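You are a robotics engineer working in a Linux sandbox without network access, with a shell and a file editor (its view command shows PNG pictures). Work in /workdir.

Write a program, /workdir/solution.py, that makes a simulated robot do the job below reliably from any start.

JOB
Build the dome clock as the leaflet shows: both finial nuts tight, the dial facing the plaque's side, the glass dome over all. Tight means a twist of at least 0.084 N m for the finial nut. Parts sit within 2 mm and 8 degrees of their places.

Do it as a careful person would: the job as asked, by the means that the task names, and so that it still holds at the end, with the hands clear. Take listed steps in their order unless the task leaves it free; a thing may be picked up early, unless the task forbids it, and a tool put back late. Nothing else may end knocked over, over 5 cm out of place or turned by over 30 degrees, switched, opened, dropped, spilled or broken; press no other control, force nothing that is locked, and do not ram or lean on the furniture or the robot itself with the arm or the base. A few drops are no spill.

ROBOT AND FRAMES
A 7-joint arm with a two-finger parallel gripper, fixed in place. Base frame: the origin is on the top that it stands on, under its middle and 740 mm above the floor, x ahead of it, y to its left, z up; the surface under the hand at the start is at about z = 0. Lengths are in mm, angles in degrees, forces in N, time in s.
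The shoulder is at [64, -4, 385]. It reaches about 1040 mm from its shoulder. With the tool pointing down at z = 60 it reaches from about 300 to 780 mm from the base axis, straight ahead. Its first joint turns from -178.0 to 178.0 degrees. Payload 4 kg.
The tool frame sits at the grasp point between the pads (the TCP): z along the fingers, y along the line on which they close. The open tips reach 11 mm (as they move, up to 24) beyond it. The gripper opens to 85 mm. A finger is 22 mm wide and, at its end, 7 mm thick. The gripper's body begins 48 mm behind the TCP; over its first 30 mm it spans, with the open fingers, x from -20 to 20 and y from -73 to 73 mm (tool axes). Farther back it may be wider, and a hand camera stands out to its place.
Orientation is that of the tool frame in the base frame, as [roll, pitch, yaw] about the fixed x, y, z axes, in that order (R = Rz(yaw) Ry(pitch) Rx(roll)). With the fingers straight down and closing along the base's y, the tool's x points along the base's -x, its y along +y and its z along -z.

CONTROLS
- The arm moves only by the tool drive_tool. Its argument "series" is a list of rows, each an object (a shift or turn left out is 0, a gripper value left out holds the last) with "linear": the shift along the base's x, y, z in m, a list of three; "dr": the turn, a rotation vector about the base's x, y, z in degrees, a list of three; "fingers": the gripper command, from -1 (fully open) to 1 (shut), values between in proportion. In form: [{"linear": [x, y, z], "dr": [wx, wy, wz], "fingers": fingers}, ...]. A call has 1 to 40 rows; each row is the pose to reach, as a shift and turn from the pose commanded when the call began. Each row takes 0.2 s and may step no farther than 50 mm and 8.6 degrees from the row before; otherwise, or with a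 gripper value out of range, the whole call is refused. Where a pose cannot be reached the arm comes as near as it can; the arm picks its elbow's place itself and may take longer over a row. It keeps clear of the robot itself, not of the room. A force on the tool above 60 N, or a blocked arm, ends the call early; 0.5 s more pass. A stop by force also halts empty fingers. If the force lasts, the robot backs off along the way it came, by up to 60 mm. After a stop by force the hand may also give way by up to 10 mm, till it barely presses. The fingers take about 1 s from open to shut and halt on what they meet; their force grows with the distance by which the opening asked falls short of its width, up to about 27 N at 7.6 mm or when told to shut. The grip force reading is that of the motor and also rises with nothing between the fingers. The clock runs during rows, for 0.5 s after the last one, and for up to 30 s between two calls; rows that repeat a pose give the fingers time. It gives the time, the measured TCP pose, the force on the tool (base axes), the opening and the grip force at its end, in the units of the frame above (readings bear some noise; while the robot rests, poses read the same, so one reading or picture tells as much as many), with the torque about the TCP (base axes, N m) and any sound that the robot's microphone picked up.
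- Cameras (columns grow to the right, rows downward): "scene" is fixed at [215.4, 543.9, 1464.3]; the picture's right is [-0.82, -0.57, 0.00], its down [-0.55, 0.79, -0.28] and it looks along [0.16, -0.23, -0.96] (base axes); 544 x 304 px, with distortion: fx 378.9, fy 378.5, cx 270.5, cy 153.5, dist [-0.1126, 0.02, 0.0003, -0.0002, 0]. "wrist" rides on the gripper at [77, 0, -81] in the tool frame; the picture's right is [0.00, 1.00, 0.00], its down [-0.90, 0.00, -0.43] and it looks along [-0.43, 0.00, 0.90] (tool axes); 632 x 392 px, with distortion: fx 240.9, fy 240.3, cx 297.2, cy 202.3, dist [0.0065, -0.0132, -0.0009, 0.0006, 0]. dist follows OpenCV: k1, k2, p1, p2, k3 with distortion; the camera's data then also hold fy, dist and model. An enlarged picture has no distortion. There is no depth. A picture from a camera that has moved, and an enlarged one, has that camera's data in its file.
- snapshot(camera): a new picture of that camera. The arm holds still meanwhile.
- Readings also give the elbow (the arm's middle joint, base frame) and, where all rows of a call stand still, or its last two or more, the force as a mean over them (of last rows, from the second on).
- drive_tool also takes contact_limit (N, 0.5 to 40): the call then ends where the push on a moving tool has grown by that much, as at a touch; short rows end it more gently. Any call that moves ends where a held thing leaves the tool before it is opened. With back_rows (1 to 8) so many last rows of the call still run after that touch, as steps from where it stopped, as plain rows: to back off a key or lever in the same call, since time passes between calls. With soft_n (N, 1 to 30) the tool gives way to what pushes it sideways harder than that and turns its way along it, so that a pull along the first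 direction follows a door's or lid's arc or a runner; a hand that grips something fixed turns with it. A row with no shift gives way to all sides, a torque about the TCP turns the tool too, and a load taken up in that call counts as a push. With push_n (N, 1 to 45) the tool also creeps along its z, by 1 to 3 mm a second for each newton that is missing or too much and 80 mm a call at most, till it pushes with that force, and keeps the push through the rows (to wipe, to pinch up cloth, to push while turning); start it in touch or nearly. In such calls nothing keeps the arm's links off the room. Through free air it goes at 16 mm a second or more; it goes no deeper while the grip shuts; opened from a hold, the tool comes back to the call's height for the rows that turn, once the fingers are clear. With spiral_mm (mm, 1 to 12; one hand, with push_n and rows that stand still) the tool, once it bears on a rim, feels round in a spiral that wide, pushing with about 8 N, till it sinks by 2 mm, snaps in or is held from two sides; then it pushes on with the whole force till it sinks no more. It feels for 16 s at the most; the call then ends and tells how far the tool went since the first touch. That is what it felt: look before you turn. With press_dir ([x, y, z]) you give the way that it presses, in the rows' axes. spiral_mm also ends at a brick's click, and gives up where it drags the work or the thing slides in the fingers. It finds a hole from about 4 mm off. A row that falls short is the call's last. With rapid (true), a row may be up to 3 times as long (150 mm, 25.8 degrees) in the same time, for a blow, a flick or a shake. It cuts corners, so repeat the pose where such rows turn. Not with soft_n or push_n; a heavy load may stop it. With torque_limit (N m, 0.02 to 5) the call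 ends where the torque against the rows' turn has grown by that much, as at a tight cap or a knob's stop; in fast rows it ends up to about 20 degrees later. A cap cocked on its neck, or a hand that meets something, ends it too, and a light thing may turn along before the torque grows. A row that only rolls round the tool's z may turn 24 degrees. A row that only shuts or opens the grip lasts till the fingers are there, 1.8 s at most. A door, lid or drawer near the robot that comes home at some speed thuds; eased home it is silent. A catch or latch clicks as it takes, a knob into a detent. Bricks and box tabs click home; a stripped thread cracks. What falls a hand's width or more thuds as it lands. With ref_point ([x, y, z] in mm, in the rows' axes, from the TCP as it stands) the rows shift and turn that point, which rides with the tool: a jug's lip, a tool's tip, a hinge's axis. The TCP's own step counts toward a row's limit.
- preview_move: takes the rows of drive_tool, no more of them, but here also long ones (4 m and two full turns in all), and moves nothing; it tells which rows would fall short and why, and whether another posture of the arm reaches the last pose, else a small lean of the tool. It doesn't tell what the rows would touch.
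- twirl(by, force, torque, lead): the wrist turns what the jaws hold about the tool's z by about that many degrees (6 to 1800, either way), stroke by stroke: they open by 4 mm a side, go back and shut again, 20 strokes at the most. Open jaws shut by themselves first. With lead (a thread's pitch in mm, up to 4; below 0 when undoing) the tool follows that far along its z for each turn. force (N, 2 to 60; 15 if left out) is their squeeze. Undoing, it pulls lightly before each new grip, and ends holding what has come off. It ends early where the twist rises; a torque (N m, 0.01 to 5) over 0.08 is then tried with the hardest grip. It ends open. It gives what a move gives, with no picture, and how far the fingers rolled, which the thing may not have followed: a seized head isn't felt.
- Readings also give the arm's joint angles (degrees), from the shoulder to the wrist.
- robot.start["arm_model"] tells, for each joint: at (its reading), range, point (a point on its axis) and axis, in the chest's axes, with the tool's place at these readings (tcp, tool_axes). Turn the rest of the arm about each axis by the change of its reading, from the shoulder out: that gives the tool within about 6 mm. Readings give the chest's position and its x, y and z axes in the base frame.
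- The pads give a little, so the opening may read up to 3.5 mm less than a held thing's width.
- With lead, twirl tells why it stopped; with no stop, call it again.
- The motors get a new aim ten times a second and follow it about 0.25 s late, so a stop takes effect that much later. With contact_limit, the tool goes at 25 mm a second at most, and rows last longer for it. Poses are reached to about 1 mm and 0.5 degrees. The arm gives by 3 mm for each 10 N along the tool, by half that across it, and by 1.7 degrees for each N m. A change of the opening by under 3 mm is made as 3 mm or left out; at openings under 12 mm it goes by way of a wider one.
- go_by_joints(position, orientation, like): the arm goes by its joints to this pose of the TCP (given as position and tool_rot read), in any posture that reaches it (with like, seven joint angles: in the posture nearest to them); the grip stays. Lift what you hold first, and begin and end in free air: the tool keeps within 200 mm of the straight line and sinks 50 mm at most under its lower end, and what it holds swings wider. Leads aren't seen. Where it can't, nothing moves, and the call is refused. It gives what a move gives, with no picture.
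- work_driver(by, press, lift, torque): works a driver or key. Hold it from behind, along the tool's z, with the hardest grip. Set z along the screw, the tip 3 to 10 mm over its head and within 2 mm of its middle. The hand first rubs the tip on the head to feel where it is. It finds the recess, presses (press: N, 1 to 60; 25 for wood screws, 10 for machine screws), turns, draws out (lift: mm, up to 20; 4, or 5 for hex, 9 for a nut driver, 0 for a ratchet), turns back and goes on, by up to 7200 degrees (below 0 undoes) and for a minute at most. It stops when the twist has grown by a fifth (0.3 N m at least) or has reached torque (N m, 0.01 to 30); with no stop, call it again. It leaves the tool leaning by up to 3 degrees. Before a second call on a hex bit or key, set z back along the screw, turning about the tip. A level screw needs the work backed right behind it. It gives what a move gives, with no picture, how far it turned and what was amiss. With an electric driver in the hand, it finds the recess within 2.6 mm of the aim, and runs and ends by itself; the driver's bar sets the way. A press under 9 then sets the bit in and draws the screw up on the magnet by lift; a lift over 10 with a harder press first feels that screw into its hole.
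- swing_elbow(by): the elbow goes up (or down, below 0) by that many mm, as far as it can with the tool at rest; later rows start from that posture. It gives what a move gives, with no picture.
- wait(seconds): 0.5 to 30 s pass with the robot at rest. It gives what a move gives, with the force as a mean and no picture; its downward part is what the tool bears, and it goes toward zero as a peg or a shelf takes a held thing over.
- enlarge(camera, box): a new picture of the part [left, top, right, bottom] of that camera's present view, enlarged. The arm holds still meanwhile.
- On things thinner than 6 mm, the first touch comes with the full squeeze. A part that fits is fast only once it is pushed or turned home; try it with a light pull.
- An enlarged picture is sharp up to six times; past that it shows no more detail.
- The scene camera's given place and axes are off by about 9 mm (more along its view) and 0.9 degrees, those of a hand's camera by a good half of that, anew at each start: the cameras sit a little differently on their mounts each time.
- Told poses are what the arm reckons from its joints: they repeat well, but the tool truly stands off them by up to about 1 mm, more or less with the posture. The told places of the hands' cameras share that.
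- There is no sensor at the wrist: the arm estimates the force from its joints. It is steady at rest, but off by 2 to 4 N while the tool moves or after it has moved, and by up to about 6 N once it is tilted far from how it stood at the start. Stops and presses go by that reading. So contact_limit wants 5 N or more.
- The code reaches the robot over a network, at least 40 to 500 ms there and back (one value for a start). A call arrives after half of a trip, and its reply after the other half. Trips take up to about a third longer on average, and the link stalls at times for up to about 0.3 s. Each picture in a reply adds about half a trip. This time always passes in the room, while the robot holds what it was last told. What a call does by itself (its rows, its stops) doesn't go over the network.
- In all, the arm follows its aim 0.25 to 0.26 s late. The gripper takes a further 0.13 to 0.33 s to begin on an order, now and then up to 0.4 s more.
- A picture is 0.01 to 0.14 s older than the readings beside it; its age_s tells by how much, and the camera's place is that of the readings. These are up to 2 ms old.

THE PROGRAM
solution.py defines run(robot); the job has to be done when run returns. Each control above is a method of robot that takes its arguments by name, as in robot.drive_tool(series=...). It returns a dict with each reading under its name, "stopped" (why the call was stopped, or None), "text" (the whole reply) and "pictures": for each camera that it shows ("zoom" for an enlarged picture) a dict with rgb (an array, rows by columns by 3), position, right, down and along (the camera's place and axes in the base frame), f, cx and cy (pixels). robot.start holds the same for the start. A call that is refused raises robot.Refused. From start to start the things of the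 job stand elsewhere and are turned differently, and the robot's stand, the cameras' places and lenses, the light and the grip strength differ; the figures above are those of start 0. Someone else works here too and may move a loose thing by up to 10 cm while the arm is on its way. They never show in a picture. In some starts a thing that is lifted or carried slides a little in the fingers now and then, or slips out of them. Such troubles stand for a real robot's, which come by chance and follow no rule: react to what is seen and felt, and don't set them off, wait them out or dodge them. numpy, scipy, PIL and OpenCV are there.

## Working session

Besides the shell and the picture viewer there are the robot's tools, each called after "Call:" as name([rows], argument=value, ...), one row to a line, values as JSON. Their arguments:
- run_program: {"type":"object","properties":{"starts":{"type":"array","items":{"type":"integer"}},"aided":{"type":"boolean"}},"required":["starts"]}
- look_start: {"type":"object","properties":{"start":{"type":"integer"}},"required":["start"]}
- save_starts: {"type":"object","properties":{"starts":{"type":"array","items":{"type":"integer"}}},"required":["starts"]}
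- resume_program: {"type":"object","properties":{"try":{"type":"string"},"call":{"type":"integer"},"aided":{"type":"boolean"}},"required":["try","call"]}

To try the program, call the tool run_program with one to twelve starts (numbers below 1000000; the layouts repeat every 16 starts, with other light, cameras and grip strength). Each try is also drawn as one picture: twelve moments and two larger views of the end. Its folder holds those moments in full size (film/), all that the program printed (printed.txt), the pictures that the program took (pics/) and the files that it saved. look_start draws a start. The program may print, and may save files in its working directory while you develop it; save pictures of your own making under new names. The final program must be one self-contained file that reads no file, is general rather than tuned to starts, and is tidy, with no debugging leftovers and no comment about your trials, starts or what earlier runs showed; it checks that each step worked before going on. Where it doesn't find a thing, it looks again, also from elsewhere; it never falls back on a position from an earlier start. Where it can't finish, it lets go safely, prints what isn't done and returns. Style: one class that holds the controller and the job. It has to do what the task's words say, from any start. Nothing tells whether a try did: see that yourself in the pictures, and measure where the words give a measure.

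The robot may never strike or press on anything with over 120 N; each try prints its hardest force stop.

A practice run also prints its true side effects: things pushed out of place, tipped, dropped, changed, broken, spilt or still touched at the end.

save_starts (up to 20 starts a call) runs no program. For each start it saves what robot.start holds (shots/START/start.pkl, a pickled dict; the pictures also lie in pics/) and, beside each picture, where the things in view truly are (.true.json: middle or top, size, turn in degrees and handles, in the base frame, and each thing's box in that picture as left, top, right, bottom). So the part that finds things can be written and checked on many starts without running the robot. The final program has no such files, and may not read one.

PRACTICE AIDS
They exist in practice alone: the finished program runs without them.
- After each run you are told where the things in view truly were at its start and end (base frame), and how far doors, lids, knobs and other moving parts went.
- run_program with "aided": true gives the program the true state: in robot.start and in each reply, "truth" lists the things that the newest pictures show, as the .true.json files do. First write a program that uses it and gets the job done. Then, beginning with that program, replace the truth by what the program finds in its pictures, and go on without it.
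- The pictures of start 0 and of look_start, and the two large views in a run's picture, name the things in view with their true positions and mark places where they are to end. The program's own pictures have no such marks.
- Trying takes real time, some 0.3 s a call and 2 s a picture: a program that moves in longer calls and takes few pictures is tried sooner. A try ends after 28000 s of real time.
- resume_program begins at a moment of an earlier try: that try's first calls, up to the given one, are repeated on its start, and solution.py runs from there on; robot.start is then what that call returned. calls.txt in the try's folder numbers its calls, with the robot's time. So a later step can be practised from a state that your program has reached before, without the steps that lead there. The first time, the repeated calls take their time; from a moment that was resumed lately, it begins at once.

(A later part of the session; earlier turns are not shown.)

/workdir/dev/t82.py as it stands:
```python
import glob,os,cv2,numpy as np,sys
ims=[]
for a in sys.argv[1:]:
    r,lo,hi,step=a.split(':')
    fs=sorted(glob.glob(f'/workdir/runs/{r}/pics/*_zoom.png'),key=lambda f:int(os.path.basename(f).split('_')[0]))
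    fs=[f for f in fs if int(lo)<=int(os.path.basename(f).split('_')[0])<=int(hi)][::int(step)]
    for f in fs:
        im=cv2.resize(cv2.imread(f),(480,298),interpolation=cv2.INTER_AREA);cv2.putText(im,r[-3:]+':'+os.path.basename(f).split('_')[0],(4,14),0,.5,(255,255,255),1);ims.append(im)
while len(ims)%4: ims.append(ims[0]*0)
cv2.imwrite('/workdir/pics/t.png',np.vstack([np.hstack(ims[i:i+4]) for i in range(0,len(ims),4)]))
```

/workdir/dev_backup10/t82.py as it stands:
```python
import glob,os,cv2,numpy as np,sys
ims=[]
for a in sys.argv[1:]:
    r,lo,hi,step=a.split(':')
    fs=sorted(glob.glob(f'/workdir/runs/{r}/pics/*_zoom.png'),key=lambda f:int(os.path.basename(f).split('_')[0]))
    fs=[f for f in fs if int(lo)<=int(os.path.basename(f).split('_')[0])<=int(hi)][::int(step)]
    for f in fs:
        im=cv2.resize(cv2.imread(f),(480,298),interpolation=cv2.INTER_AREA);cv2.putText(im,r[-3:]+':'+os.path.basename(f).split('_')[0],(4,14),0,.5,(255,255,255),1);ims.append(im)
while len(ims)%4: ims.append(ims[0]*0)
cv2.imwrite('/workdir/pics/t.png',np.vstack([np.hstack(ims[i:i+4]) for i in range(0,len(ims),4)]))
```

```bash
cd /workdir && cat dev/p2.py dev/p4b.py dev/p7.py; head -5 runs/040_start237/calls.txt; ls runs/040_start237/pics/*_zoom.png | wc -l
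```

```text
# ---------------------------------------------------------------------------------------- things

ROD, PIN_CIRCLE, PLATE_TOP, BOARD_TOP, MAT_TOP = 39.05, 22.0, 19.5, 9.0, 0.45
OVER, FACING = turn(X, 180), turn(X, 90)
SIDES = (1, -1)


class Kind:
    """A kind of thing. Its origin lies on its axis, where it sits on the part below it.

    period: the turn about its axis that leaves it unchanged; 0 if it is round.
    holds: where the pads take it, as (point, bearing of the closing axis, width, depths of the fingertips).
    rests: the attitudes in which to look for it, as (tilt, turn about its own axis).
    paint: for those of its solids that don't have its colour, how far they differ: 0 if uncertain, -1 if plainly.
    host, entry: the kind of part that guides it to its seat, and from how far above the seat.
    drops: from how high above its seat it may be let go.
    settles: the tilt from which it still comes to stand upright when it is let go.
    """

    def __init__(self, name, shape, period=0, holds=(), rests=((0, 0),), colour="brass", paint=(),
                 host=None, entry=0.0, drops=(0.7, 3), settles=5.0):
        self.name, self.shape, self.period, self.holds, self.rests = name, shape, period, holds, rests
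        self.colour, self.paint = colour, dict(paint)
        self.host, self.entry, self.drops, self.settles = host, entry, drops, settles

    def nearest(self, goal, T):
        """Of the poses that its symmetry makes equal to a goal, the one nearest to pose T."""
        spin = bearing((inverse(goal) @ swing(T[:3, 2], goal[:3, 2]) @ T)[:3, 0])
        return goal @ turn(Z, spin - wrap(spin, self.period) if self.period else spin)

    def variants(self, T):
        """Poses that its symmetry makes equal to pose T, among them those with a level y axis."""
        if not self.period:
            T = frame(Z if abs(T[2, 2]) < 0.999 else X, T[:3, 2], T[:3, 3])
        return [T @ turn(Z, spin) for spin in range(0, 360, self.period or 15)]


def tilts(*angles, spins=(0,)):
    return [(0, 0)] + [(tilt, spin) for tilt in angles for spin in spins]


def pin(radius, low, high, x=0.0, y=0.0, bevel=0.9):
    return lathe((radius, low), (radius, high - bevel), (radius - bevel, high), at=shift(x, y, 0), sides=20)


BASE = Kind("base", model(
    [lathe((64, 0), (64, 7), (58.1, 13.4), sides=72), lathe((49.3, 13.4), (49.3, 17.3), (47.75, PLATE_TOP), sides=72),
     pin(4, PLATE_TOP, 23.4), block(-17.1, 17.1, -65.7, -60, 0.6, 9)]
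    + [pin(2.5, PLATE_TOP, 98.7, s * ROD, bevel=1.2) for s in SIDES]), 360)
CUP = Kind("guard cup", model(
    [lathe((10, 0), (10, 5)), lathe((12, 5), (12, 11.6), (11, 12.8))],
    [bore(shift(0, 0, 12.8), 2.75, 1.3, 1), bore(OVER, 4.3, 0.8)]),
    holds=[(8.3 * Z, 90, 23.5, (4.5, 3, 2))], rests=tilts(25, 45, 68, 90, 115, 150, 180),
    host=BASE, entry=3.9, drops=[0.7], settles=35)
CARRIER = Kind("pendulum carrier", model(
    [lathe((1.7, 0), (2.5, 0.9), (2.5, 38)), lathe((7, 8), (7, 11.3), (5.5, 12.9)), pin(1.6, 51.8, 58, bevel=0.4),
     lathe((4.5, 37.8), (6.25, 39.3), (6.25, 50), (4.5, 51.8))]
    + [carry(turn(Z, a), solid) for a in (45, 135, 225, 315) for solid in (
        block(0, PIN_CIRCLE, -2.05, 2.05, 8.1, 10.4), pin(1.8, 10.6, 19.3, PIN_CIRCLE),
        lathe((4.95, 8), (4.95, 10.6), at=shift(PIN_CIRCLE, 0, 0), sides=24))]), 90,
    holds=[(44.5 * Z, spin, 12, (7, 4)) for spin in range(0, 90, 15)], rests=tilts(22, 45, 70, 90, 112, spins=(0, 45)),
    host=CUP, entry=8.0, settles=25)
BALL = Kind("pendulum ball", model(
    [lathe(*[(8.5 * np.sin(t), 7.5 - 8.5 * np.cos(t)) for t in np.linspace(0.49, 3.07, 18)])], [bore(OVER, 2.1, 0.8)]),
    holds=[(7.5 * Z, 90, 16, (4.5, 3, 2))], host=CARRIER, entry=8.7, drops=(2.5, 4), settles=10)
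PLINTH = Kind("column plinth", model(
    [lathe((7.25, 0), (8.8, 1.7), (8.8, 8.3), (7.25, 10))], [bore(shift(0, 0, 10), 2.8, 0.9), bore(OVER, 2.8, 0.9)]),
    holds=[(5 * Z, 90, 16.5, (3.3, 2, 1))], rests=tilts(25, 46, 68, 90),
    host=BASE, entry=79.2, drops=(0.7, 3, 6, 9), settles=35)
COLUMN = Kind("fluted column", model(
    [lathe((5.87, 0), (5.87, 55.9)), lathe((6.25, 2.8), (6.25, 53.1))], [bore(shift(0, 0, 55.9), 2.8), bore(OVER, 2.8)]),
    holds=[(45 * Z, 90, 12, (10, 3.5, 2))], rests=tilts(15, 30, 45, 60, 75, 90), colour="ivory",
    host=BASE, entry=69.2, drops=(0.7, 3, 6, 9))
PLATFORM = Kind("platform", model(
    [prism([(s * (ROD + 8.05 * np.cos(t)), 8.05 * np.sin(t)) for s in SIDES for t in np.linspace(-1.31, 1.31, 11)]
           + [(s * 19.2, k * 13.05) for s in SIDES for k in SIDES], 0, 4)] + [pin(2, 4, 11.8, s * 12) for s in SIDES],
    [bore(shift(s * ROD, 0, 2) @ T @ shift(0, 0, 2), 2.75) for s in SIDES for T in (np.eye(4), OVER)]), 180,
    holds=[(2 * Z, 90, 26, (5, 0.5))], rests=tilts(15, spins=(0, 90)) + [(90, 90), (150, 90)],
    host=BASE, entry=13.2, drops=(0.7, 3, 6, 9), settles=60)
NUT = Kind("finial nut", model(
    [lathe((6.4, 0), (7.15, 0.8), (7.15, 10.3), (6.4, 11.1)), lathe((3, 11.1), (3, 13.3)),
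     lathe((3.4, 13.3), (5, 14.2), (4.5, 17.2), (0.3, 25.3))], [bore(OVER, 2.75, 0.9)]),
    holds=[(5.5 * Z, 90, 13.5, (3.8, 2.5, 1.5))], rests=tilts(65, 90, 115), host=PLATFORM, entry=9.2, settles=25)
MOVEMENT = Kind("movement", model(
    [block(-22, 22, -12, 12, 0, 50), lathe((26, 13.5), (26, 16.3), at=shift(0, 0, 28.2) @ FACING, sides=48)],
    [bore(shift(s * 10, 0, 50), 1.95) for s in SIDES] + [bore(shift(s * 12, 0, 0) @ OVER, 2.25) for s in SIDES]
    + [window(shift(s * 22, 0, 26) @ turn(Y, s * 90), 16, 10.4) for s in SIDES]
    + [bore(shift(0, -16.3, 28.2) @ FACING, 24.6, owner=1)]), 360,
    holds=[(46 * Z, side, 44, (13, 8, 4)) for side in (0, 180)]
    + [(30 * Z - 2.15 * Y, side, 28.3, (7, 1)) for side in (90, 270)],
    rests=tilts(22, 68, 88, 110, spins=(0, 90, 180, 270)) + [(180, 0)], paint={1: -0.3},
    host=PLATFORM, entry=7.8, settles=15)
CREST = Kind("crest", model(
    [prism([(s * x, z) for s in SIDES for x, z in ((17, 0), (17, 4.8), (6.3, 12.5))], -2.05, 2.05, FACING),
     lathe((6.5, -1.98), (6.5, 1.98), at=shift(0, 0, 13) @ FACING)]
    + [lathe((5.05, -1.98), (5.05, 1.98), at=shift(s * 14, 0, 5) @ FACING) for s in SIDES]
    + [lathe((0.9, -6), (1.65, -5.2), (1.65, 0), at=shift(s * 10, 0, 0), sides=16) for s in SIDES],
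    [bore(shift(x, 0, z) @ turn(X, s * 90) @ shift(0, 0, 2.1), r) for s in SIDES
     for x, z, r in ((0, 13, 3), (14, 5, 2), (-14, 5, 2))]), 180,
    holds=[(11 * Z, 90, 4, (5,)), (5 * Z, 0, 38, (3.5, 0.5))],
    rests=[(90, 90), (70, 90), (110, 90), (125, 0), (145, 0), (165, 0)],
    host=MOVEMENT, entry=6.0, drops=(0.7, 3, 3.9, 4.6), settles=0)
DOME = Kind("glass dome", model(
    [lathe((5.7, 154), (5.7, 163.5)), lathe((9.6, 163.5), (10.9, 164.8), (10.9, 174.4), (8, 177.8))],
    glass=[lathe((51, 2.7), *[(51 * np.cos(t), 107 + 49 * np.sin(t)) for t in np.linspace(0, 1.45, 9)], sides=48),
           lathe((53.4, 0), (53.4, 2.7), sides=48)], grain=5),
    holds=[(169.5 * Z, 90, 21.5, (7,))], host=BASE, entry=146.0)
LEFT_BOARD = Kind("pendulum board", model(
    [block(-94.5, 94.5, -114.5, 114.5, 0, BOARD_TOP), pin(8, 9, 21, 47, -14.5), pin(3.7, 9, 12, 64.8, -84.5)]
    + [solid for x in (-69.3, -19.3) for solid in [pin(2.3, 9, 16, x, 26)] + [
        part for y in (-34.5, -84.5) for part in (pin(4.5, 9, 15, x, y), pin(1.7, 15, 22, x, y))]], grain=3.5), 360)
RIGHT_BOARD = Kind("movement board", model(
    [block(-74.5, 74.5, -114.5, 114.5, 0, BOARD_TOP)] + [pin(2.2, 9, 16, x, -89) for x in (-45.5, 4.5)]
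    + [block(x - 3, x + 3, -38, -22, 9, 19) for x in (-27, 25)] + [pin(4, 9, 20, x, 29.7) for x in (33.3, 53.3)],
    grain=3.5), 360)
LEAFLET = Kind("leaflet", model(
    [prism([(0, 0), (0, 3.3), (151, 266), (193, 0)], -212, 212, frame(Y, X))], grain=7), 360)
STAND = Kind("stand", model(
    [lathe((111, 0), (111, 70)), block(-95, 122, -134, 217, 66, 101), lathe((36, 100), (36, 700), at=shift(-50, 165, 0)),
     lathe((46, 100), (46, 440), at=shift(60, 0, 0))], grain=6))
HOLDERS = [(LEFT_BOARD, COLUMN, shift(-45.7, 85.5, 9)), (LEFT_BOARD, COLUMN, shift(29.3, 85.5, 9)),
           (RIGHT_BOARD, PLATFORM, shift(-0.9, -29.8, 19)), (RIGHT_BOARD, CREST, shift(43.3, 29.7, 20.1))]
PEDESTAL = np.array([47, -14.5, 21 - BOARD_TOP])  # the widest post of the pendulum board, and its height
BOARDS = (LEFT_BOARD, RIGHT_BOARD)
STEPS = ([(CUP, shift(0, 0, 19.5)), (CARRIER, shift(0, 0, 24.7))]
         + [(BALL, turn(Z, a) @ shift(PIN_CIRCLE, 0, 35.3)) for a in (45, 225, 135, 315)]
         + [(part, shift(s * ROD, 0, z)) for part, z in ((PLINTH, 19.5), (COLUMN, 29.5)) for s in SIDES]
         + [(PLATFORM, shift(0, 0, 85.5))] + [(NUT, shift(s * ROD, 0, 89.5)) for s in SIDES]
         + [(MOVEMENT, shift(0, 0, 89.5)), (CREST, shift(0, 0, 139.5)), (DOME, shift(0, 0, 13.7))])


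# --------------------------------------------------------------------------------- hand and arm

SHOULDER = np.array([60.0, 0.0, 384.8])
UPPER_ARM, FOREARM, WRIST = 420.8, 314.3, 309.5
RANGES = np.array([160, 116, 90, 144, 150, 110, 163])
MAST = 86.0  # beyond this angle of the first joint the upper arm nears the mast on the robot's stand


def fingertip(gap):
    """How far the fingertips reach beyond the TCP at an opening."""
    return np.sqrt(57.5 ** 2 - (gap / 2 - 5.7) ** 2) - 33


@lru_cache(None)
def hand(gap, whole=True):
    """The gripper in the tool frame, whole or only as far as its own camera sees it."""
    y, z = gap / 2, fingertip(gap)
    side = frame(Y, X)
    links = [([(y, z), (y + 7.5, z), (y + 7.5, z - 37.5), (y, z - 37.5)], 11),
             ([(y + 7, z - 7), (y + 13, z - 7), (y + 19, z - 35), (y + 7, z - 35)], 9),
             ([(y, z - 40), (y + 8, z - 36), (y + 17, z - 38), (y + 17, z - 50), (y + 1, z - 56)], 15),
             ([(y + 16, z - 41), (y + 31, z - 43), (y + 34, z - 52), (y / 5 + 63, z - 92), (30, -88)], 13),
             ([(y * 0.8 + 1, z * 0.75 - 51), (y * 0.8 + 14, z * 0.75 - 51), (24, -80), (5, -80)], 20)]
    solids = [prism([(s * a, b) for a, b in outline], -half, half, side) for outline, half in links for s in (1, -1)]
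    solids.append(block(-20, 20, -40, 40, -80, -50))
    if whole:
        solids += [lathe((36, -74), (46, -105), (48, -355), sides=12), block(56, 108, -24, 24, -114, -70),
                   block(0, 77, -49, 49, -192, -130), block(-64, 0, -26, 26, -143, -103)]
    return model(solids, grain=50)


TIPS = model([prism([(s * x, z) for s in SIDES for x, z in ((10.9, -26.4), (10.9, 7.4), (8.4, 10.9))], k * a, k * b, FACING)
              for k in SIDES for a, b in ((42.6, 44.1), (44.1, 49.2))], grain=50)  # of the wide open fingers


def excess(q):
    """By how much joint angles go beyond each of the limits within which the arm moves with ease."""
    return np.r_[np.abs(q) - RANGES, q[0] - MAST, 15 - q[3]]


def posture(T, near):
    """Joint angles, well within their ranges, that put the tool at a pose, and how awkward they are.

    There are none for a pose from which the wrist could not rise past the shoulder.
    """
    wrist = T[:3, 3] - WRIST * T[:3, 2] - SHOULDER
    span = np.linalg.norm(wrist)
    best = None, np.inf
    if span > 726 or np.linalg.norm(np.maximum(wrist, [-np.inf, -np.inf, 0])) < 262:
        return best
    elbow = np.degrees(np.arccos((span ** 2 - UPPER_ARM ** 2 - FOREARM ** 2) / (2 * UPPER_ARM * FOREARM)))
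    for swivel in (0, 15, -15, 30, -30, 45, -45):
        bent = turn(Z, -swivel) @ turn(Y, elbow)
        v = UPPER_ARM * Z + FOREARM * bent[:3, 2]
        out = wrist[0] ** 2 + wrist[1] ** 2 - v[1] ** 2
        if out < 40 ** 2 or abs(swivel) > best[1]:
            continue
        first = bearing(wrist) - bearing([out ** 0.5, v[1]])
        second = bearing([wrist[2], out ** 0.5]) - bearing([v[2], v[0]])
        rest = (turn(Z, first) @ turn(Y, second) @ bent)[:3, :3].T @ T[:3, :3] * [-1, -1, 1]
        a, b = bearing(rest[:, 2]), angle(rest[:, 2], Z)
        c = bearing(((turn(Z, a) @ turn(Y, b))[:3, :3].T @ rest)[:, 0])
        for fifth, sixth, seventh in ((-a, b, -c), (180 - a, -b, 180 - c)):
            q = wrap(np.array([first, second, swivel, elbow, fifth, sixth, seventh]))
            cost = abs(swivel) + 0.3 * abs(q[4]) + max(0, 12 - abs(q[5])) + 0.05 * np.abs(q - near).sum()
            if cost < best[1] and excess(q).max() < 0:
                best = q, cost
    return best[0], best[1] + 3 * max(0, elbow - 128)


def limbs(q):
    """The elbow's and the wrist's places and the tool's pose at some joint angles."""
    elbow = shift(SHOULDER) @ turn(Z, q[0]) @ turn(Y, q[1]) @ turn(Z, -q[2]) @ shift(Z * UPPER_ARM)
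    wrist = elbow @ turn(Y, q[3]) @ turn(Z, -q[4]) @ shift(Z * FOREARM)
    return elbow[:3, 3], wrist[:3, 3], wrist @ turn(Y, q[5]) @ turn(Z, 180 - q[6]) @ shift(Z * WRIST)


def nudged(q, T):
    """Joint angles near to q that come close to a pose near to theirs."""
    for _ in range(3):
        here = limbs(q)[2]
        gaps = [np.r_[U[:3, 3] - here[:3, 3], 5 * twist(here, U)] for U in [T] + [limbs(q + e)[2] for e in np.eye(7)]]
        q = q + np.linalg.lstsq(np.vstack([np.transpose(gaps[1:]), 0.5 * np.eye(7)]), np.r_[gaps[0], np.zeros(7)])[0]
    return q


def legs(start, end):
    """The joint angles that part a move into legs which are short and hardly sag."""
    for count in range(int(np.abs(end - start).max() / 70) + 1, 10):
        joints = np.linspace(start, end, 2 * count + 1)
        heights = np.array([limbs(q)[2][2, 3] for q in joints])
        if np.all(heights[1::2] > np.minimum(heights[:-1:2], heights[2::2]) - 30):
            break
    return joints[2::2]


def passes(elbow, wrist, cloud):
    """Whether the forearm stays clear of a cloud of points, leaving out those on the robot's own stand."""
    points = cloud[(cloud[:, 2] > min(elbow[2], wrist[2]) - 60) & (np.hypot(cloud[:, 0], cloud[:, 1]) > 220)] - wrist
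    along = np.clip(points @ unit(elbow - wrist), 0, FOREARM)
    return not np.any(np.linalg.norm(points - along[:, None] * unit(elbow - wrist), axis=1) < 60)


def find_hole(ball, views, others):
    """The likeliest direction of a ball's hole, and how plainly the views show its rims there."""
    count = 4000
    tilt = np.arccos(np.linspace(-0.999, 0.9, count))
    axes = Rotation.from_euler("yz", np.column_stack([tilt, 2.39996 * np.arange(count)])).as_matrix().transpose(0, 2, 1)
    around = np.array([heading(degrees) for degrees in range(0, 360, 18)])
    rims = np.concatenate([radius * around - depth * Z for radius, depth in ((4, 7.5), (2.9, 7.5), (2.1, 6.7))]) @ axes
    along = np.tile(np.cross(Z, around), (3, 1)) @ axes
    scores = np.zeros(count)
    for view in views:
        middle = carry(fit(BALL.shape, ball, [view], others, (1, 0.5, 0.25), (1, 1, 1, 0.1, 0.1, 0.1))[0], 7.5 * Z)
        eye = unit(view.pose[:3, 3] - middle)
        pixels, depth, normal = (values.reshape(count, 60, -1) for values in
                                 edge_geometry(view, shift(middle), rims.reshape(-1, 3), along.reshape(-1, 3)))
        scale = view.f / depth.mean()
        smooth = channels(view, 0.35 * scale)
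        detail = (channels(view, 0.1 * scale) - smooth) / (smooth[..., :1] + 25)
        step = np.linalg.norm(np.subtract(*(sample(detail, pixels + s * 0.16 * scale * normal) for s in SIDES)), axis=-1)
        facing = (-axes[:, 2] @ eye > 0.15)[:, None] | ((rims @ eye > 0) & (np.arange(60) < 20))
        length = np.linalg.norm(np.cross(along, eye), axis=-1) * facing * (np.linalg.norm(np.cross(rims, eye), axis=-1) < 8)
        scores += np.sum(length * (step ** 2 / (step ** 2 + 0.05 ** 2) - 0.3), axis=1)
    return -axes[scores.argmax(), 2], scores.max()


# -------------------------------------------------------------------------------------- gripping

LEANS = np.arange(-40, 70, 2)


@lru_cache(None)
def grips(kind):
    """The ways to hold a kind of thing: its pose in the hand, its width there, the least opening that passes, and a cost."""
    ways = []
    for (point, across, width, depths), pitch, offset in product(kind.holds, range(-170, 171, 5), (0, 3.5, -3.5, 7, -7)):
        for depth, skew in product(depths, (0, 18, -18) if kind is NUT else (0,)):
            hold = (shift(offset, 0, fingertip(width) - depth) @ turn(Y, 180 + pitch) @ turn(X, skew)
                    @ turn(Z, 90 - across) @ shift(-point))
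            x, y, z = carry(hold, kind.shape.cloud).T
            askew = 0.17 * abs(skew)
            if not np.any((abs(x) < 12) & (abs(y) > (width + askew) / 2 + 1.5) & (z < fingertip(width) + 1)):
                cost = (0.2 * offset ** 2 + (60 if kind is NUT else 12) * (depths[0] / depth - 1) + 0.1 * abs(pitch)
                        + 3 * abs(skew) + 20 * (width != kind.holds[0][2]))
                ways.append(Record(hold=hold, point=point, width=width + askew, least=width + askew - 4.5, pitch=pitch, cost=cost))
    return ways


def rough_grips(thing):
    """Further ways to hold a thing just as it lies, with level jaws that meet it on opposite sides."""
    cloud, ways = carry(thing.pose, thing.kind.shape.cloud), []
    middle = cloud.mean(axis=0)
    for towards, lean, offset, height in product(range(0, 360, 10), range(-20, 61, 20), range(-28, 29, 7), (0, 4, 9, 18, 30)):
        height += cloud[:, 2].min() + 1.4 + 11 * np.sin(np.radians(abs(lean))) - middle[2]
        tips = pointing(towards, lean, middle + offset * heading(towards) + height * Z)
        points = carry(inverse(tips), cloud)
        points = points[(np.abs(points[:, 0]) < 11.5) & (points[:, 2] < 0.5)]
        firm = points[(np.abs(points[:, 0]) < 9.5) & (points[:, 2] < -1.8)]
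        if len(firm):
            low, high = points[:, 1].min(), points[:, 1].max()
            sides = [firm[np.abs(firm[:, 1] - side) < 0.6] for side in (low, high)]
            width = round(high - low)
            if 3 < width < 70 and all(map(len, sides)):
                askew = cdist(sides[0][:, ::2], sides[1][:, ::2]).min() / width
                point = carry(tips, (sides[0].mean(axis=0) + sides[1].mean(axis=0)) / 2)
                tool = tips @ shift(0, (low + high) / 2, -fingertip(width))
                cost = 80 * askew + 1.5 * np.linalg.norm((point - middle)[:2]) + 60 / -firm[:, 2].min() + 0.1 * abs(lean)
                ways += [Record(hold=inverse(tool) @ thing.pose, point=carry(inverse(thing.pose), point), width=width,
                                least=width / 2 - 1, pitch=lean, cost=cost)] * int(askew < 0.65)
    return ways


def coaxial(grip):
    """Whether a grip holds a thing so that the wrist turns it about its own axis."""
    return abs(grip.hold[0, 3]) < 1.5 and angle(grip.hold[:3, 2], -Z) < 4


def lowest(shape, T):
    return (shape.corners @ T[2, :3]).min() + T[2, 3]


@lru_cache(None)
def undersides(width):
    """For each lean of the tool, which way is up in the hand, and how far the hand reaches down as it lets go."""
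    tools = [pointing(0, lean) for lean in LEANS]
    return np.array([T[2, :3] for T in tools]), np.array([lowest(hand(round(width)), T) for T in tools])


def releases(kind, grip):
    """For each lean of the tool, how badly a held thing would stand if set down so, and the TCP's height for that."""
    ups, hand_bottom = undersides(grip.width)
    bottom = (carry(grip.hold, kind.shape.corners) @ ups.T).min(axis=0)
    tilt = np.degrees(np.arccos(np.clip(ups @ grip.hold[:3, 2], -1, 1)))
    drop = np.maximum(bottom - hand_bottom + 1.3, 0.5)
    cost = np.where(tilt < kind.settles, 30 * tilt / max(kind.settles, 1), 100 + np.maximum(np.abs(tilt - 80) / 2, 4 * (tilt - 100)))
    if kind is CREST:
        cost = 100 + 3 * np.abs(tilt - 90) + np.degrees(np.arccos(np.abs(ups @ grip.hold[:3, 1]).clip(0, 1)))
    return cost + 4 * drop ** 2 + 0.1 * np.abs(LEANS), drop - bottom

    # ------------------------------------------------------------------------------- building

    def sight_base(self):
        """Measures where the base stands, and tells whether it was seen there."""
        base = self.the(BASE)
        return self.refit(base, [self.close_up(carry(base.pose, 40 * Z), 75)], 2.5, (2, 2, 0.7, 0.15, 0.15, 2))

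    def insist(self, seen):
        """Gives up a try, and looks for the clock anew, unless it was seen where it was expected."""
        if not seen:
            self.find_clock()
            raise Trouble("the clock is not where it was")

    def over_seat(self, seat, height):
        """The tool's pose that puts the held part at a height over its seat."""
        kind = self.held.kind
        return shift(Z * height) @ kind.nearest(self.goal(kind, seat), self.tool @ self.grip.hold) @ inverse(self.grip.hold)

    def engage(self, seat, above, below):
        """Lines the held part up by sight just above some height over its seat, and lowers it gently to another.

        If it doesn't go on there, places a little aside are tried. Returns the shift that has worked.
        """
        host = self.the(self.held.kind.host)
        slack = (0.5, 0.5, 0.4, 0.1, 0.1, 10 if host.kind is CARRIER else 0.5)
        for force, nudge in [(6, 0 * X), (10, 0 * X)] + [(10, -1.3 * s * axis) for axis in (X, Y, 2 * X) for s in SIDES]:
            aside = shift(self.tool[:3, :3] @ nudge * [1, 1, 0])
            for height in (above + 4, above + 1.8):
                view = self.sight_held()
                seen = self.sight_base()
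                self.insist(self.refit(host, [view], 1.0, slack, SEEN if seen else SURE) or seen)
                self.check(self.glide(aside @ self.over_seat(seat, height), 2))
            goal = aside @ self.over_seat(seat, below)
            if not self.glide(goal, 0.7, contact_limit=force) and self.tool[2, 3] < goal[2, 3] + 1.3:
                return aside
            self.check(self.glide(self.over_seat(seat, above + 7), 3))
        raise Trouble(f"the {self.held.kind.name} does not go on")

    def insert(self, seat):
        """Puts the held part on its seat. A nut stays in the fingers, on the end of its rod."""
        kind = self.held.kind
        way = self.placing(kind, self.grip, seat, self.obstacles())
        if way.cost == np.inf:
            raise Trouble(f"the {kind.name} cannot be put in place as it is held")
        above = shift(Z * (kind.entry + 9 - way.drop)) @ way.tool
        sunk = -lowest(BASE.shape, OVER) - lowest(kind.shape, above @ self.grip.hold)
        if sunk > 0 and self.reach(shift(Z * (sunk + 15)) @ above):
            self.insist(self.sight_base())
        self.travel(above)
        engaged = max(kind.entry - 4, way.drop)
        aside = self.engage(seat, kind.entry, engaged)
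        if kind is DOME:
            self.check(self.lower(aside @ self.over_seat(seat, DOME_ENTRY + 9), 4))
            aside = self.engage(seat, DOME_ENTRY, DOME_ENTRY - 4)
        if kind is not NUT:
            drop = min(way.drop, 2) if kind is CREST else way.drop
            if engaged > drop + 0.9:
                self.lower(aside @ self.over_seat(seat, drop), 3 if kind.entry > 20 else 1)
            self.let_go(way.gap)

    def sits(self, thing, seat, play=0.0):
        """Whether a part is known to be on a seat, or within some play straight above it."""
        goal = thing.kind.nearest(self.goal(thing.kind, seat), thing.pose)
        off = carry(thing.pose, thing.kind.shape.middle) - carry(goal, thing.kind.shape.middle)
        return np.linalg.norm(off - Z * np.clip(off[2], 0, play)) < 1.8 and np.linalg.norm(twist(goal, thing.pose)) < 6

    def inspect(self, thing, seat, views, enough):
        """Looks for a part at its seat, in some views and then from several sides. Tells whether it was seen."""
        kind = thing.kind
        goal = kind.nearest(self.goal(kind, seat), thing.pose)
        thing.pose = goal
        if views and self.refit(thing, views, 1.5, (0.5, 0.5, 3, 2, 2, 5), SURE) and self.sits(thing, seat):
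            return True
        middle, size = carry(goal, kind.shape.middle), kind.shape.radius + 10
        thing.pose = shift(Z * min(kind.entry, 14)) @ goal
        views = views + self.look(middle, size, 3, 55, 140 + size, but=[thing], seen=views)
        for least, height in product((SURE + 0.1, enough), (0, 4, 8)):
            thing.pose = shift(Z * height) @ goal
            if self.refit(thing, views, 3, (3, 3, 8, 10, 10, 10), least):
                return True
        return False

    def confirm(self, thing, seat):
        """Makes sure that a part is on its seat, and notes where it is."""
        kind = thing.kind
        self.sight_base()
        goal = kind.nearest(self.goal(kind, seat), thing.pose)
        if not self.inspect(thing, seat, [self.close_up(carry(goal, kind.shape.middle), kind.shape.radius + 10)], SEEN):
            self.lose(thing)
        elif self.sits(thing, seat):
            thing.seat = inverse(self.goal(kind, np.eye(4))) @ kind.nearest(self.goal(kind, seat), thing.pose)
            return
        raise Trouble(f"the {kind.name} is not on its seat")

    def stranded(self, kind, seat):
        """The part that a mishap has left on a seat, or on the end of the rod above it, if there is one."""
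        goal = self.goal(kind, seat)
        near = [np.linalg.norm((place - goal[:3, 3])[:2]) < 40 for place in self.lost]
        if kind in self.missing() and (any(near) or not self.lost):
            self.things.append(Thing(kind, goal))
            try:
                self.withdraw()
                self.open_to(85)
                seen = self.inspect(self.things[-1], seat, [], SURE)
            finally:
                thing = self.things.pop()
            self.things += [thing] * seen
        return next((thing for thing in self.things if thing.kind is kind and thing.seat is None
                     and self.sits(thing, seat, kind.entry if kind is NUT else 0)), None)

    def tighten(self, nut, seat):
        """Screws a nut down, stroke by stroke, until it has twice withstood the tightening torque."""
        if not self.held:
            self.grasp(nut, self.coaxial_grip(nut))
        goal, hold = self.goal(NUT, seat), pointing(bearing(self.tool[:3, 0])) @ shift(-self.grip.hold[:3, 3] * [0, 1, 1])
        self.held = self.grip = None
        withstood = 0
        for torque in TORQUES:
            reply = self.robot.twirl(by=STROKE, force=20, torque=torque, lead=PITCH)
            stopped = self.read(reply) or ""
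            if self.gap <= EMPTY or "nothing" in stopped:
                self.lose(nut)
                raise Trouble("the finial nut is not on its rod")
            withstood += "torque asked" in stopped
            nut.pose = shift(Z * max(nut.pose[2, 3] - goal[2, 3] - PITCH * reply["fingers rolled"] / 360, 0)) @ goal
            self.check(self.glide(shift(nut.pose[:3, 3]) @ hold))
            if withstood == 2:
                return self.let_go(self.gap)
        raise Trouble("the finial nut does not get tight")

    def sight_carrier(self):
        """Measures where the base stands and how the carrier is turned on it."""
        base = self.the(BASE)
        views = self.look(carry(base.pose, 35 * Z), 70, 2, 20, 230, but=self.clock())
        self.insist(self.refit(base, views, 2.5, (2, 2, 0.7, 0.15, 0.15, 2))
                    and self.refit(self.the(CARRIER), views, 2.5, (0.5, 0.5, 0.5, 0.5, 0.5, 15)))

    def square_carrier(self):
        """Turns the carrier back to its place, since it turns freely as the balls go on."""
        base, carrier = self.the(BASE), self.the(CARRIER)
        for _ in range(4):
            self.sight_carrier()
            if abs(wrap(bearing((inverse(base.pose) @ carrier.pose)[:3, 0]), 90)) < 1.5:
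                return
            way = self.choose_grip(carrier, lambda grip: abs(grip.pitch), lambda *_: 0)
            self.grasp(carrier, way)
            axis, before = shift(carrier.pose[:3, 3]), carrier.pose
            error = wrap(bearing((inverse(base.pose) @ carrier.pose)[:3, 0]), 90)
            self.glide(axis @ turn(Z, -error) @ inverse(axis) @ self.aim)
            after, carrier.pose = carrier.pose, before
            self.note(carrier, after)
            self.let_go(way.gap)

    def assemble(self, kind, seat):
        """Takes a step of the leaflet and checks it. After a mishap the part may be on its seat, or its rod, already."""
        if self.bumped and DOME not in self.missing():
            self.find_dome_again()
        thing = self.stranded(kind, seat)
        if self.lost:
            self.search()
        if not thing:
            if kind in (PLINTH, PLATFORM) and not self.fitted(kind):
                self.square_carrier()
            thing = self.fetch(kind, seat)
            self.insert(seat)
        if kind is NUT:
            self.tighten(thing, seat)
        self.confirm(thing, seat)

    def recover(self):
        """Gets the hand clear and empty after a mishap."""
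        self.floor = 0.0
        self.withdraw()
        if self.held:
            self.set_down()

    def retire(self):
        """Leaves the hand empty and well clear of everything."""
        self.recover()
        self.glide(shift(Z * 60) @ self.aim)

    def attempt(self, step, *arguments):
        """Tries a step several times, and tells whether it has worked."""
        for setbacks in range(12):
            try:
                if setbacks:
                    self.recover()
                step(*arguments)
                return True
            except (Trouble, self.robot.Refused, ValueError, IndexError, cv2.error) as trouble:
                print(f"A mishap: {trouble}.")
        return False

    def build(self):
        """Takes the steps of the leaflet in turn, and tells which of them are left undone."""
        steps = list(STEPS)
        if self.attempt(self.take_stock):
            while steps and self.attempt(self.assemble, *steps[0]):
                steps.pop(0)
        self.attempt(self.retire)
        print("Not fitted: " + ", ".join(kind.name for kind, _ in steps) + "." if steps else "The clock is built.")
1 0.1 s enlarge
2 0.3 s enlarge
3 2.1 s drive_tool
4 6.5 s go_by_joints
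5 7.7 s drive_tool
798
```

```bash
cd /workdir && cat dev/p1.py
```

```text
"""Builds the dome clock of the leaflet with a 7-joint arm, a parallel gripper and a hand camera.

Every part has a small solid model. The models are fitted to the edges in enlarged pictures, on the
table, in the fingers and on the clock, and the same models keep the hand clear of its surroundings.
Lengths are in mm and angles in degrees; a pose is a 4 x 4 matrix in the robot's base frame.
"""
from functools import lru_cache
from itertools import combinations, product, takewhile
from types import SimpleNamespace

import cv2
import numpy as np
import scipy.fft
from scipy import ndimage
from scipy.spatial import ConvexHull
from scipy.spatial.distance import cdist
from scipy.spatial.transform import Rotation

X, Y, Z = np.eye(3)


class Record(SimpleNamespace):
    """A bundle of named values that is equal only to itself."""

    __eq__, __hash__ = object.__eq__, object.__hash__


class Trouble(Exception):
    """A step did not go as planned."""


class NoWay(Trouble):
    """The arm has no clear way to a pose."""


# ---------------------------------------------------------------------------------------- poses

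def unit(v):
    return np.asarray(v, float) / max(np.linalg.norm(v), 1e-12)


def shift(*v):
    """The pose that only translates, by a vector or by three numbers."""
    T = np.eye(4)
    T[:3, 3] = np.ravel(v)
    return T


def turn(axis, degrees=None):
    """The pose that only rotates, about an axis or by a rotation vector in degrees."""
    T = np.eye(4)
    vector = np.radians(axis) if degrees is None else unit(axis) * np.radians(degrees)
    T[:3, :3] = cv2.Rodrigues(np.asarray(vector, float))[0]
    return T


def frame(x, z, origin=(0, 0, 0)):
    """The pose with this z axis and an x axis as near to the given one as can be."""
    T = shift(origin)
    z = unit(z)
    y = unit(np.cross(z, x))
    T[:3, :3] = np.column_stack([np.cross(y, z), y, z])
    return T


def swing(a, b):
    """The smallest rotation that takes direction a to direction b."""
    axis = np.cross(a, b)
    return turn(axis if np.linalg.norm(axis) > 1e-9 else np.cross(a, [0.6, 0.7, 0.4]), angle(a, b))


def inverse(T):
    U = np.eye(4)
    U[:3, :3] = T[:3, :3].T
    U[:3, 3] = -T[:3, :3].T @ T[:3, 3]
    return U


def placed(T, origin):
    """T with its origin put elsewhere."""
    return shift(np.asarray(origin, float) - T[:3, 3]) @ T


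def carry(T, points):
    return np.asarray(points, float) @ T[:3, :3].T + T[:3, 3]


def twist(A, B):
    """The rotation vector, in degrees, that turns pose A into pose B."""
    return Rotation.from_matrix(B[:3, :3] @ A[:3, :3].T).as_rotvec(degrees=True)


def angle(a, b):
    return np.degrees(np.arccos(np.clip(unit(a) @ unit(b), -1, 1)))


def bearing(v):
    return np.degrees(np.arctan2(v[1], v[0]))


def heading(degrees):
    return turn(Z, degrees)[:3, 0]


def wrap(degrees, period=360):
    return (degrees + period / 2) % period - period / 2


def pointing(towards, lean=0, origin=(0, 0, 0)):
    """The tool pointing down with its camera towards a bearing; a positive lean raises the camera."""
    return frame(heading(towards), -Z, origin) @ turn(Y, lean)


# --------------------------------------------------------------------------------- solid models

def lathe(*profile, at=np.eye(4), sides=36):
    """The corners of a convex solid of revolution with the profile (radius, height), ..."""
    a = np.arange(sides) * 2 * np.pi / sides
    grown = 1 + (np.pi / sides) ** 2 / 3
    return carry(at, [(r * grown * np.cos(t), r * grown * np.sin(t), z) for r, z in profile for t in a])


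def prism(outline, low, high, at=np.eye(4)):
    return carry(at, [(x, y, z) for x, y in outline for z in (low, high)])


def block(x0, x1, y0, y1, z0, z1, at=np.eye(4)):
    return prism([(x0, y0), (x1, y0), (x1, y1), (x0, y1)], z0, z1, at)


def bore(at, radius, bevel=0.0, owner=0):
    """The rims of a hole that opens along the z axis of a pose, as (start, end, normal, owner) edges."""
    a = np.arange(25) * 2 * np.pi / 24
    out = np.column_stack([np.cos(a), np.sin(a), 0 * a])
    rims = [(out * (radius + bevel), np.tile(Z, (25, 1)))]
    if bevel:
        rims.append((out * radius - Z * bevel, (Z - out) / np.sqrt(2)))
    return [(carry(at, p[:-1]), carry(at, p[1:]), n[:-1] @ at[:3, :3].T, owner) for p, n in rims]


def window(at, x, y):
    """The rim of a rectangular opening, given by half its sides, as edges like those of a bore."""
    corners = carry(at, [(x, y, 0), (-x, y, 0), (-x, -y, 0), (x, -y, 0)])
    return [(corners, np.roll(corners, 1, axis=0), np.tile(at[:3, 2], (4, 1)), 0)]


def model(solids, bores=(), glass=(), grain=2.5):
    """A model made of convex solids: their faces, their edges and points spread over their surface."""
    hulls, edges, cloud = [], [], []
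    for index, corners in enumerate([*solids, *glass]):
        hull = ConvexHull(corners)
        normals = hull.equations[:, :3]
        face, side = np.nonzero(hull.neighbors > np.arange(len(normals))[:, None])
        other = hull.neighbors[face, side]
        bend = np.sum(normals[face] * normals[other], axis=1)
        ends = [corners[hull.simplices[face, (side + k) % 3]] for k in (1, 2)]
        real = bend < 0.99999
        edges.append((ends[0][real], ends[1][real], normals[face][real], normals[other][real],
                      bend[real] < 0.95, np.full(real.sum(), index)))
        low, high = corners.min(axis=0), corners.max(axis=0)
        hulls.append(Record(corners=corners[hull.vertices], planes=np.unique(hull.equations.round(5), axis=0),
                            low=low, high=high, middle=(low + high) / 2, radius=np.linalg.norm(high - low) / 2,
                            opaque=index < len(solids)))
        triangles = corners[hull.simplices]
        steps = np.ceil(np.linalg.norm(triangles - np.roll(triangles, 1, axis=1), axis=2).max(axis=1) / grain)
        for n in np.unique(steps).astype(int):
            i, j = np.triu_indices(n + 1)
            cloud.append((np.column_stack([i, j - i, n - j]) / n @ triangles[steps == n]).reshape(-1, 3))
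    for a, b, normal, owner in (rim for hole in bores for rim in hole):
        edges.append((a, b, normal, normal, np.ones(len(a), bool), np.full(len(a), owner)))
    a, b, left, right, sharp, owner = (np.concatenate(column) for column in zip(*edges))
    corners = np.concatenate([hull.corners for hull in hulls])
    cloud = np.concatenate([corners, *cloud])
    cloud = cloud[np.unique(np.floor(cloud / grain) @ [1, 1e3, 1e6], return_index=True)[1]]
    middle = (corners.min(axis=0) + corners.max(axis=0)) / 2
    return Record(hulls=hulls, a=a, b=b, left=left, right=right, sharp=sharp, owner=owner, cloud=cloud,
                  corners=corners, middle=middle, radius=np.linalg.norm(corners - middle, axis=1).max())


def hidden(points, eye, shape, T=np.eye(4), margin=0.0, owner=None, glass=False):
    """Which of the points a model at pose T hides from the eye."""
    back = inverse(T)
    points, eye = carry(back, points), carry(back, eye)
    rays = eye - points
    covered = np.zeros(len(points), bool)
    length = np.sum(rays * rays, axis=1)

    def passing(body):
        along = np.clip(np.sum((body.middle - points) * rays, axis=1) / length, 0, 1)
        return np.linalg.norm(points + rays * along[:, None] - body.middle, axis=1) < body.radius + 2 * max(margin, 0)

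    for index, hull in enumerate(shape.hulls if passing(shape).any() else ()):
        near = passing(hull) & ~covered & (owner != index)
        if (hull.opaque or glass) and near.any():
            slope = rays[near] @ hull.planes[:, :3].T
            slope[np.abs(slope) < 1e-9] = 1e-9
            cut = (margin - points[near] @ hull.planes[:, :3].T - hull.planes[:, 3]) / slope
            enter = np.where(slope < 0, cut, 0).max(axis=1).clip(0, None)
            covered[near] = enter < np.where(slope > 0, cut, 1).min(axis=1).clip(None, 1)
    return covered


def touches(shape, T, cloud, margin, below):
    """Whether a model, at pose T or straight above it, comes within a margin of points not well below all of it."""
    corners = carry(T, shape.corners)
    low, high = corners.min(axis=0), corners.max(axis=0)
    near = cloud[cloud[:, 2] > low[2] - below]
    for axis in (0, 1):
        near = near[(near[:, axis] > low[axis] - 2 * margin) & (near[:, axis] < high[axis] + 2 * margin)]
    return len(near) > 0 and hidden(near, T[:3, 3] - 1e6 * Z, shape, T, margin, glass=True).any()

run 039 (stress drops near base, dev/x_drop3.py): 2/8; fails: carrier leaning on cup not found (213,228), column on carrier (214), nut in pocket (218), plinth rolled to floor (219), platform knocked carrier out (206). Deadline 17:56
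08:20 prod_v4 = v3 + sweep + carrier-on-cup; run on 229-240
```

```bash
cd /workdir; awk '$2>3000 && $2<3900' runs/040_start237/calls.txt | awk '{printf "%s:%s ", $1, substr($4,1,2)}' | head -c 200; echo; awk '$2>3000' runs/040_start237/calls.txt | head -2; python3 dev/t82.py 040_start237:1480:1800:3; python3 -c "
import cv2;print(cv2.imread('/workdir/pics/t.png').shape)"
```

```text
1414:go 1415:dr 1416:en 1417:go 1418:go 1419:dr 1420:en 1421:go 1422:dr 1423:en 1424:go 1425:dr 1426:en 1427:go 1428:dr 1429:en 1430:go 1431:go 1432:dr 1433:en 1434:go 1435:go 1436:dr 1437:en 1438:dr 
1414 3001.2 s go_by_joints
1415 3002.5 s drive_tool
(1788, 1920, 3)
```

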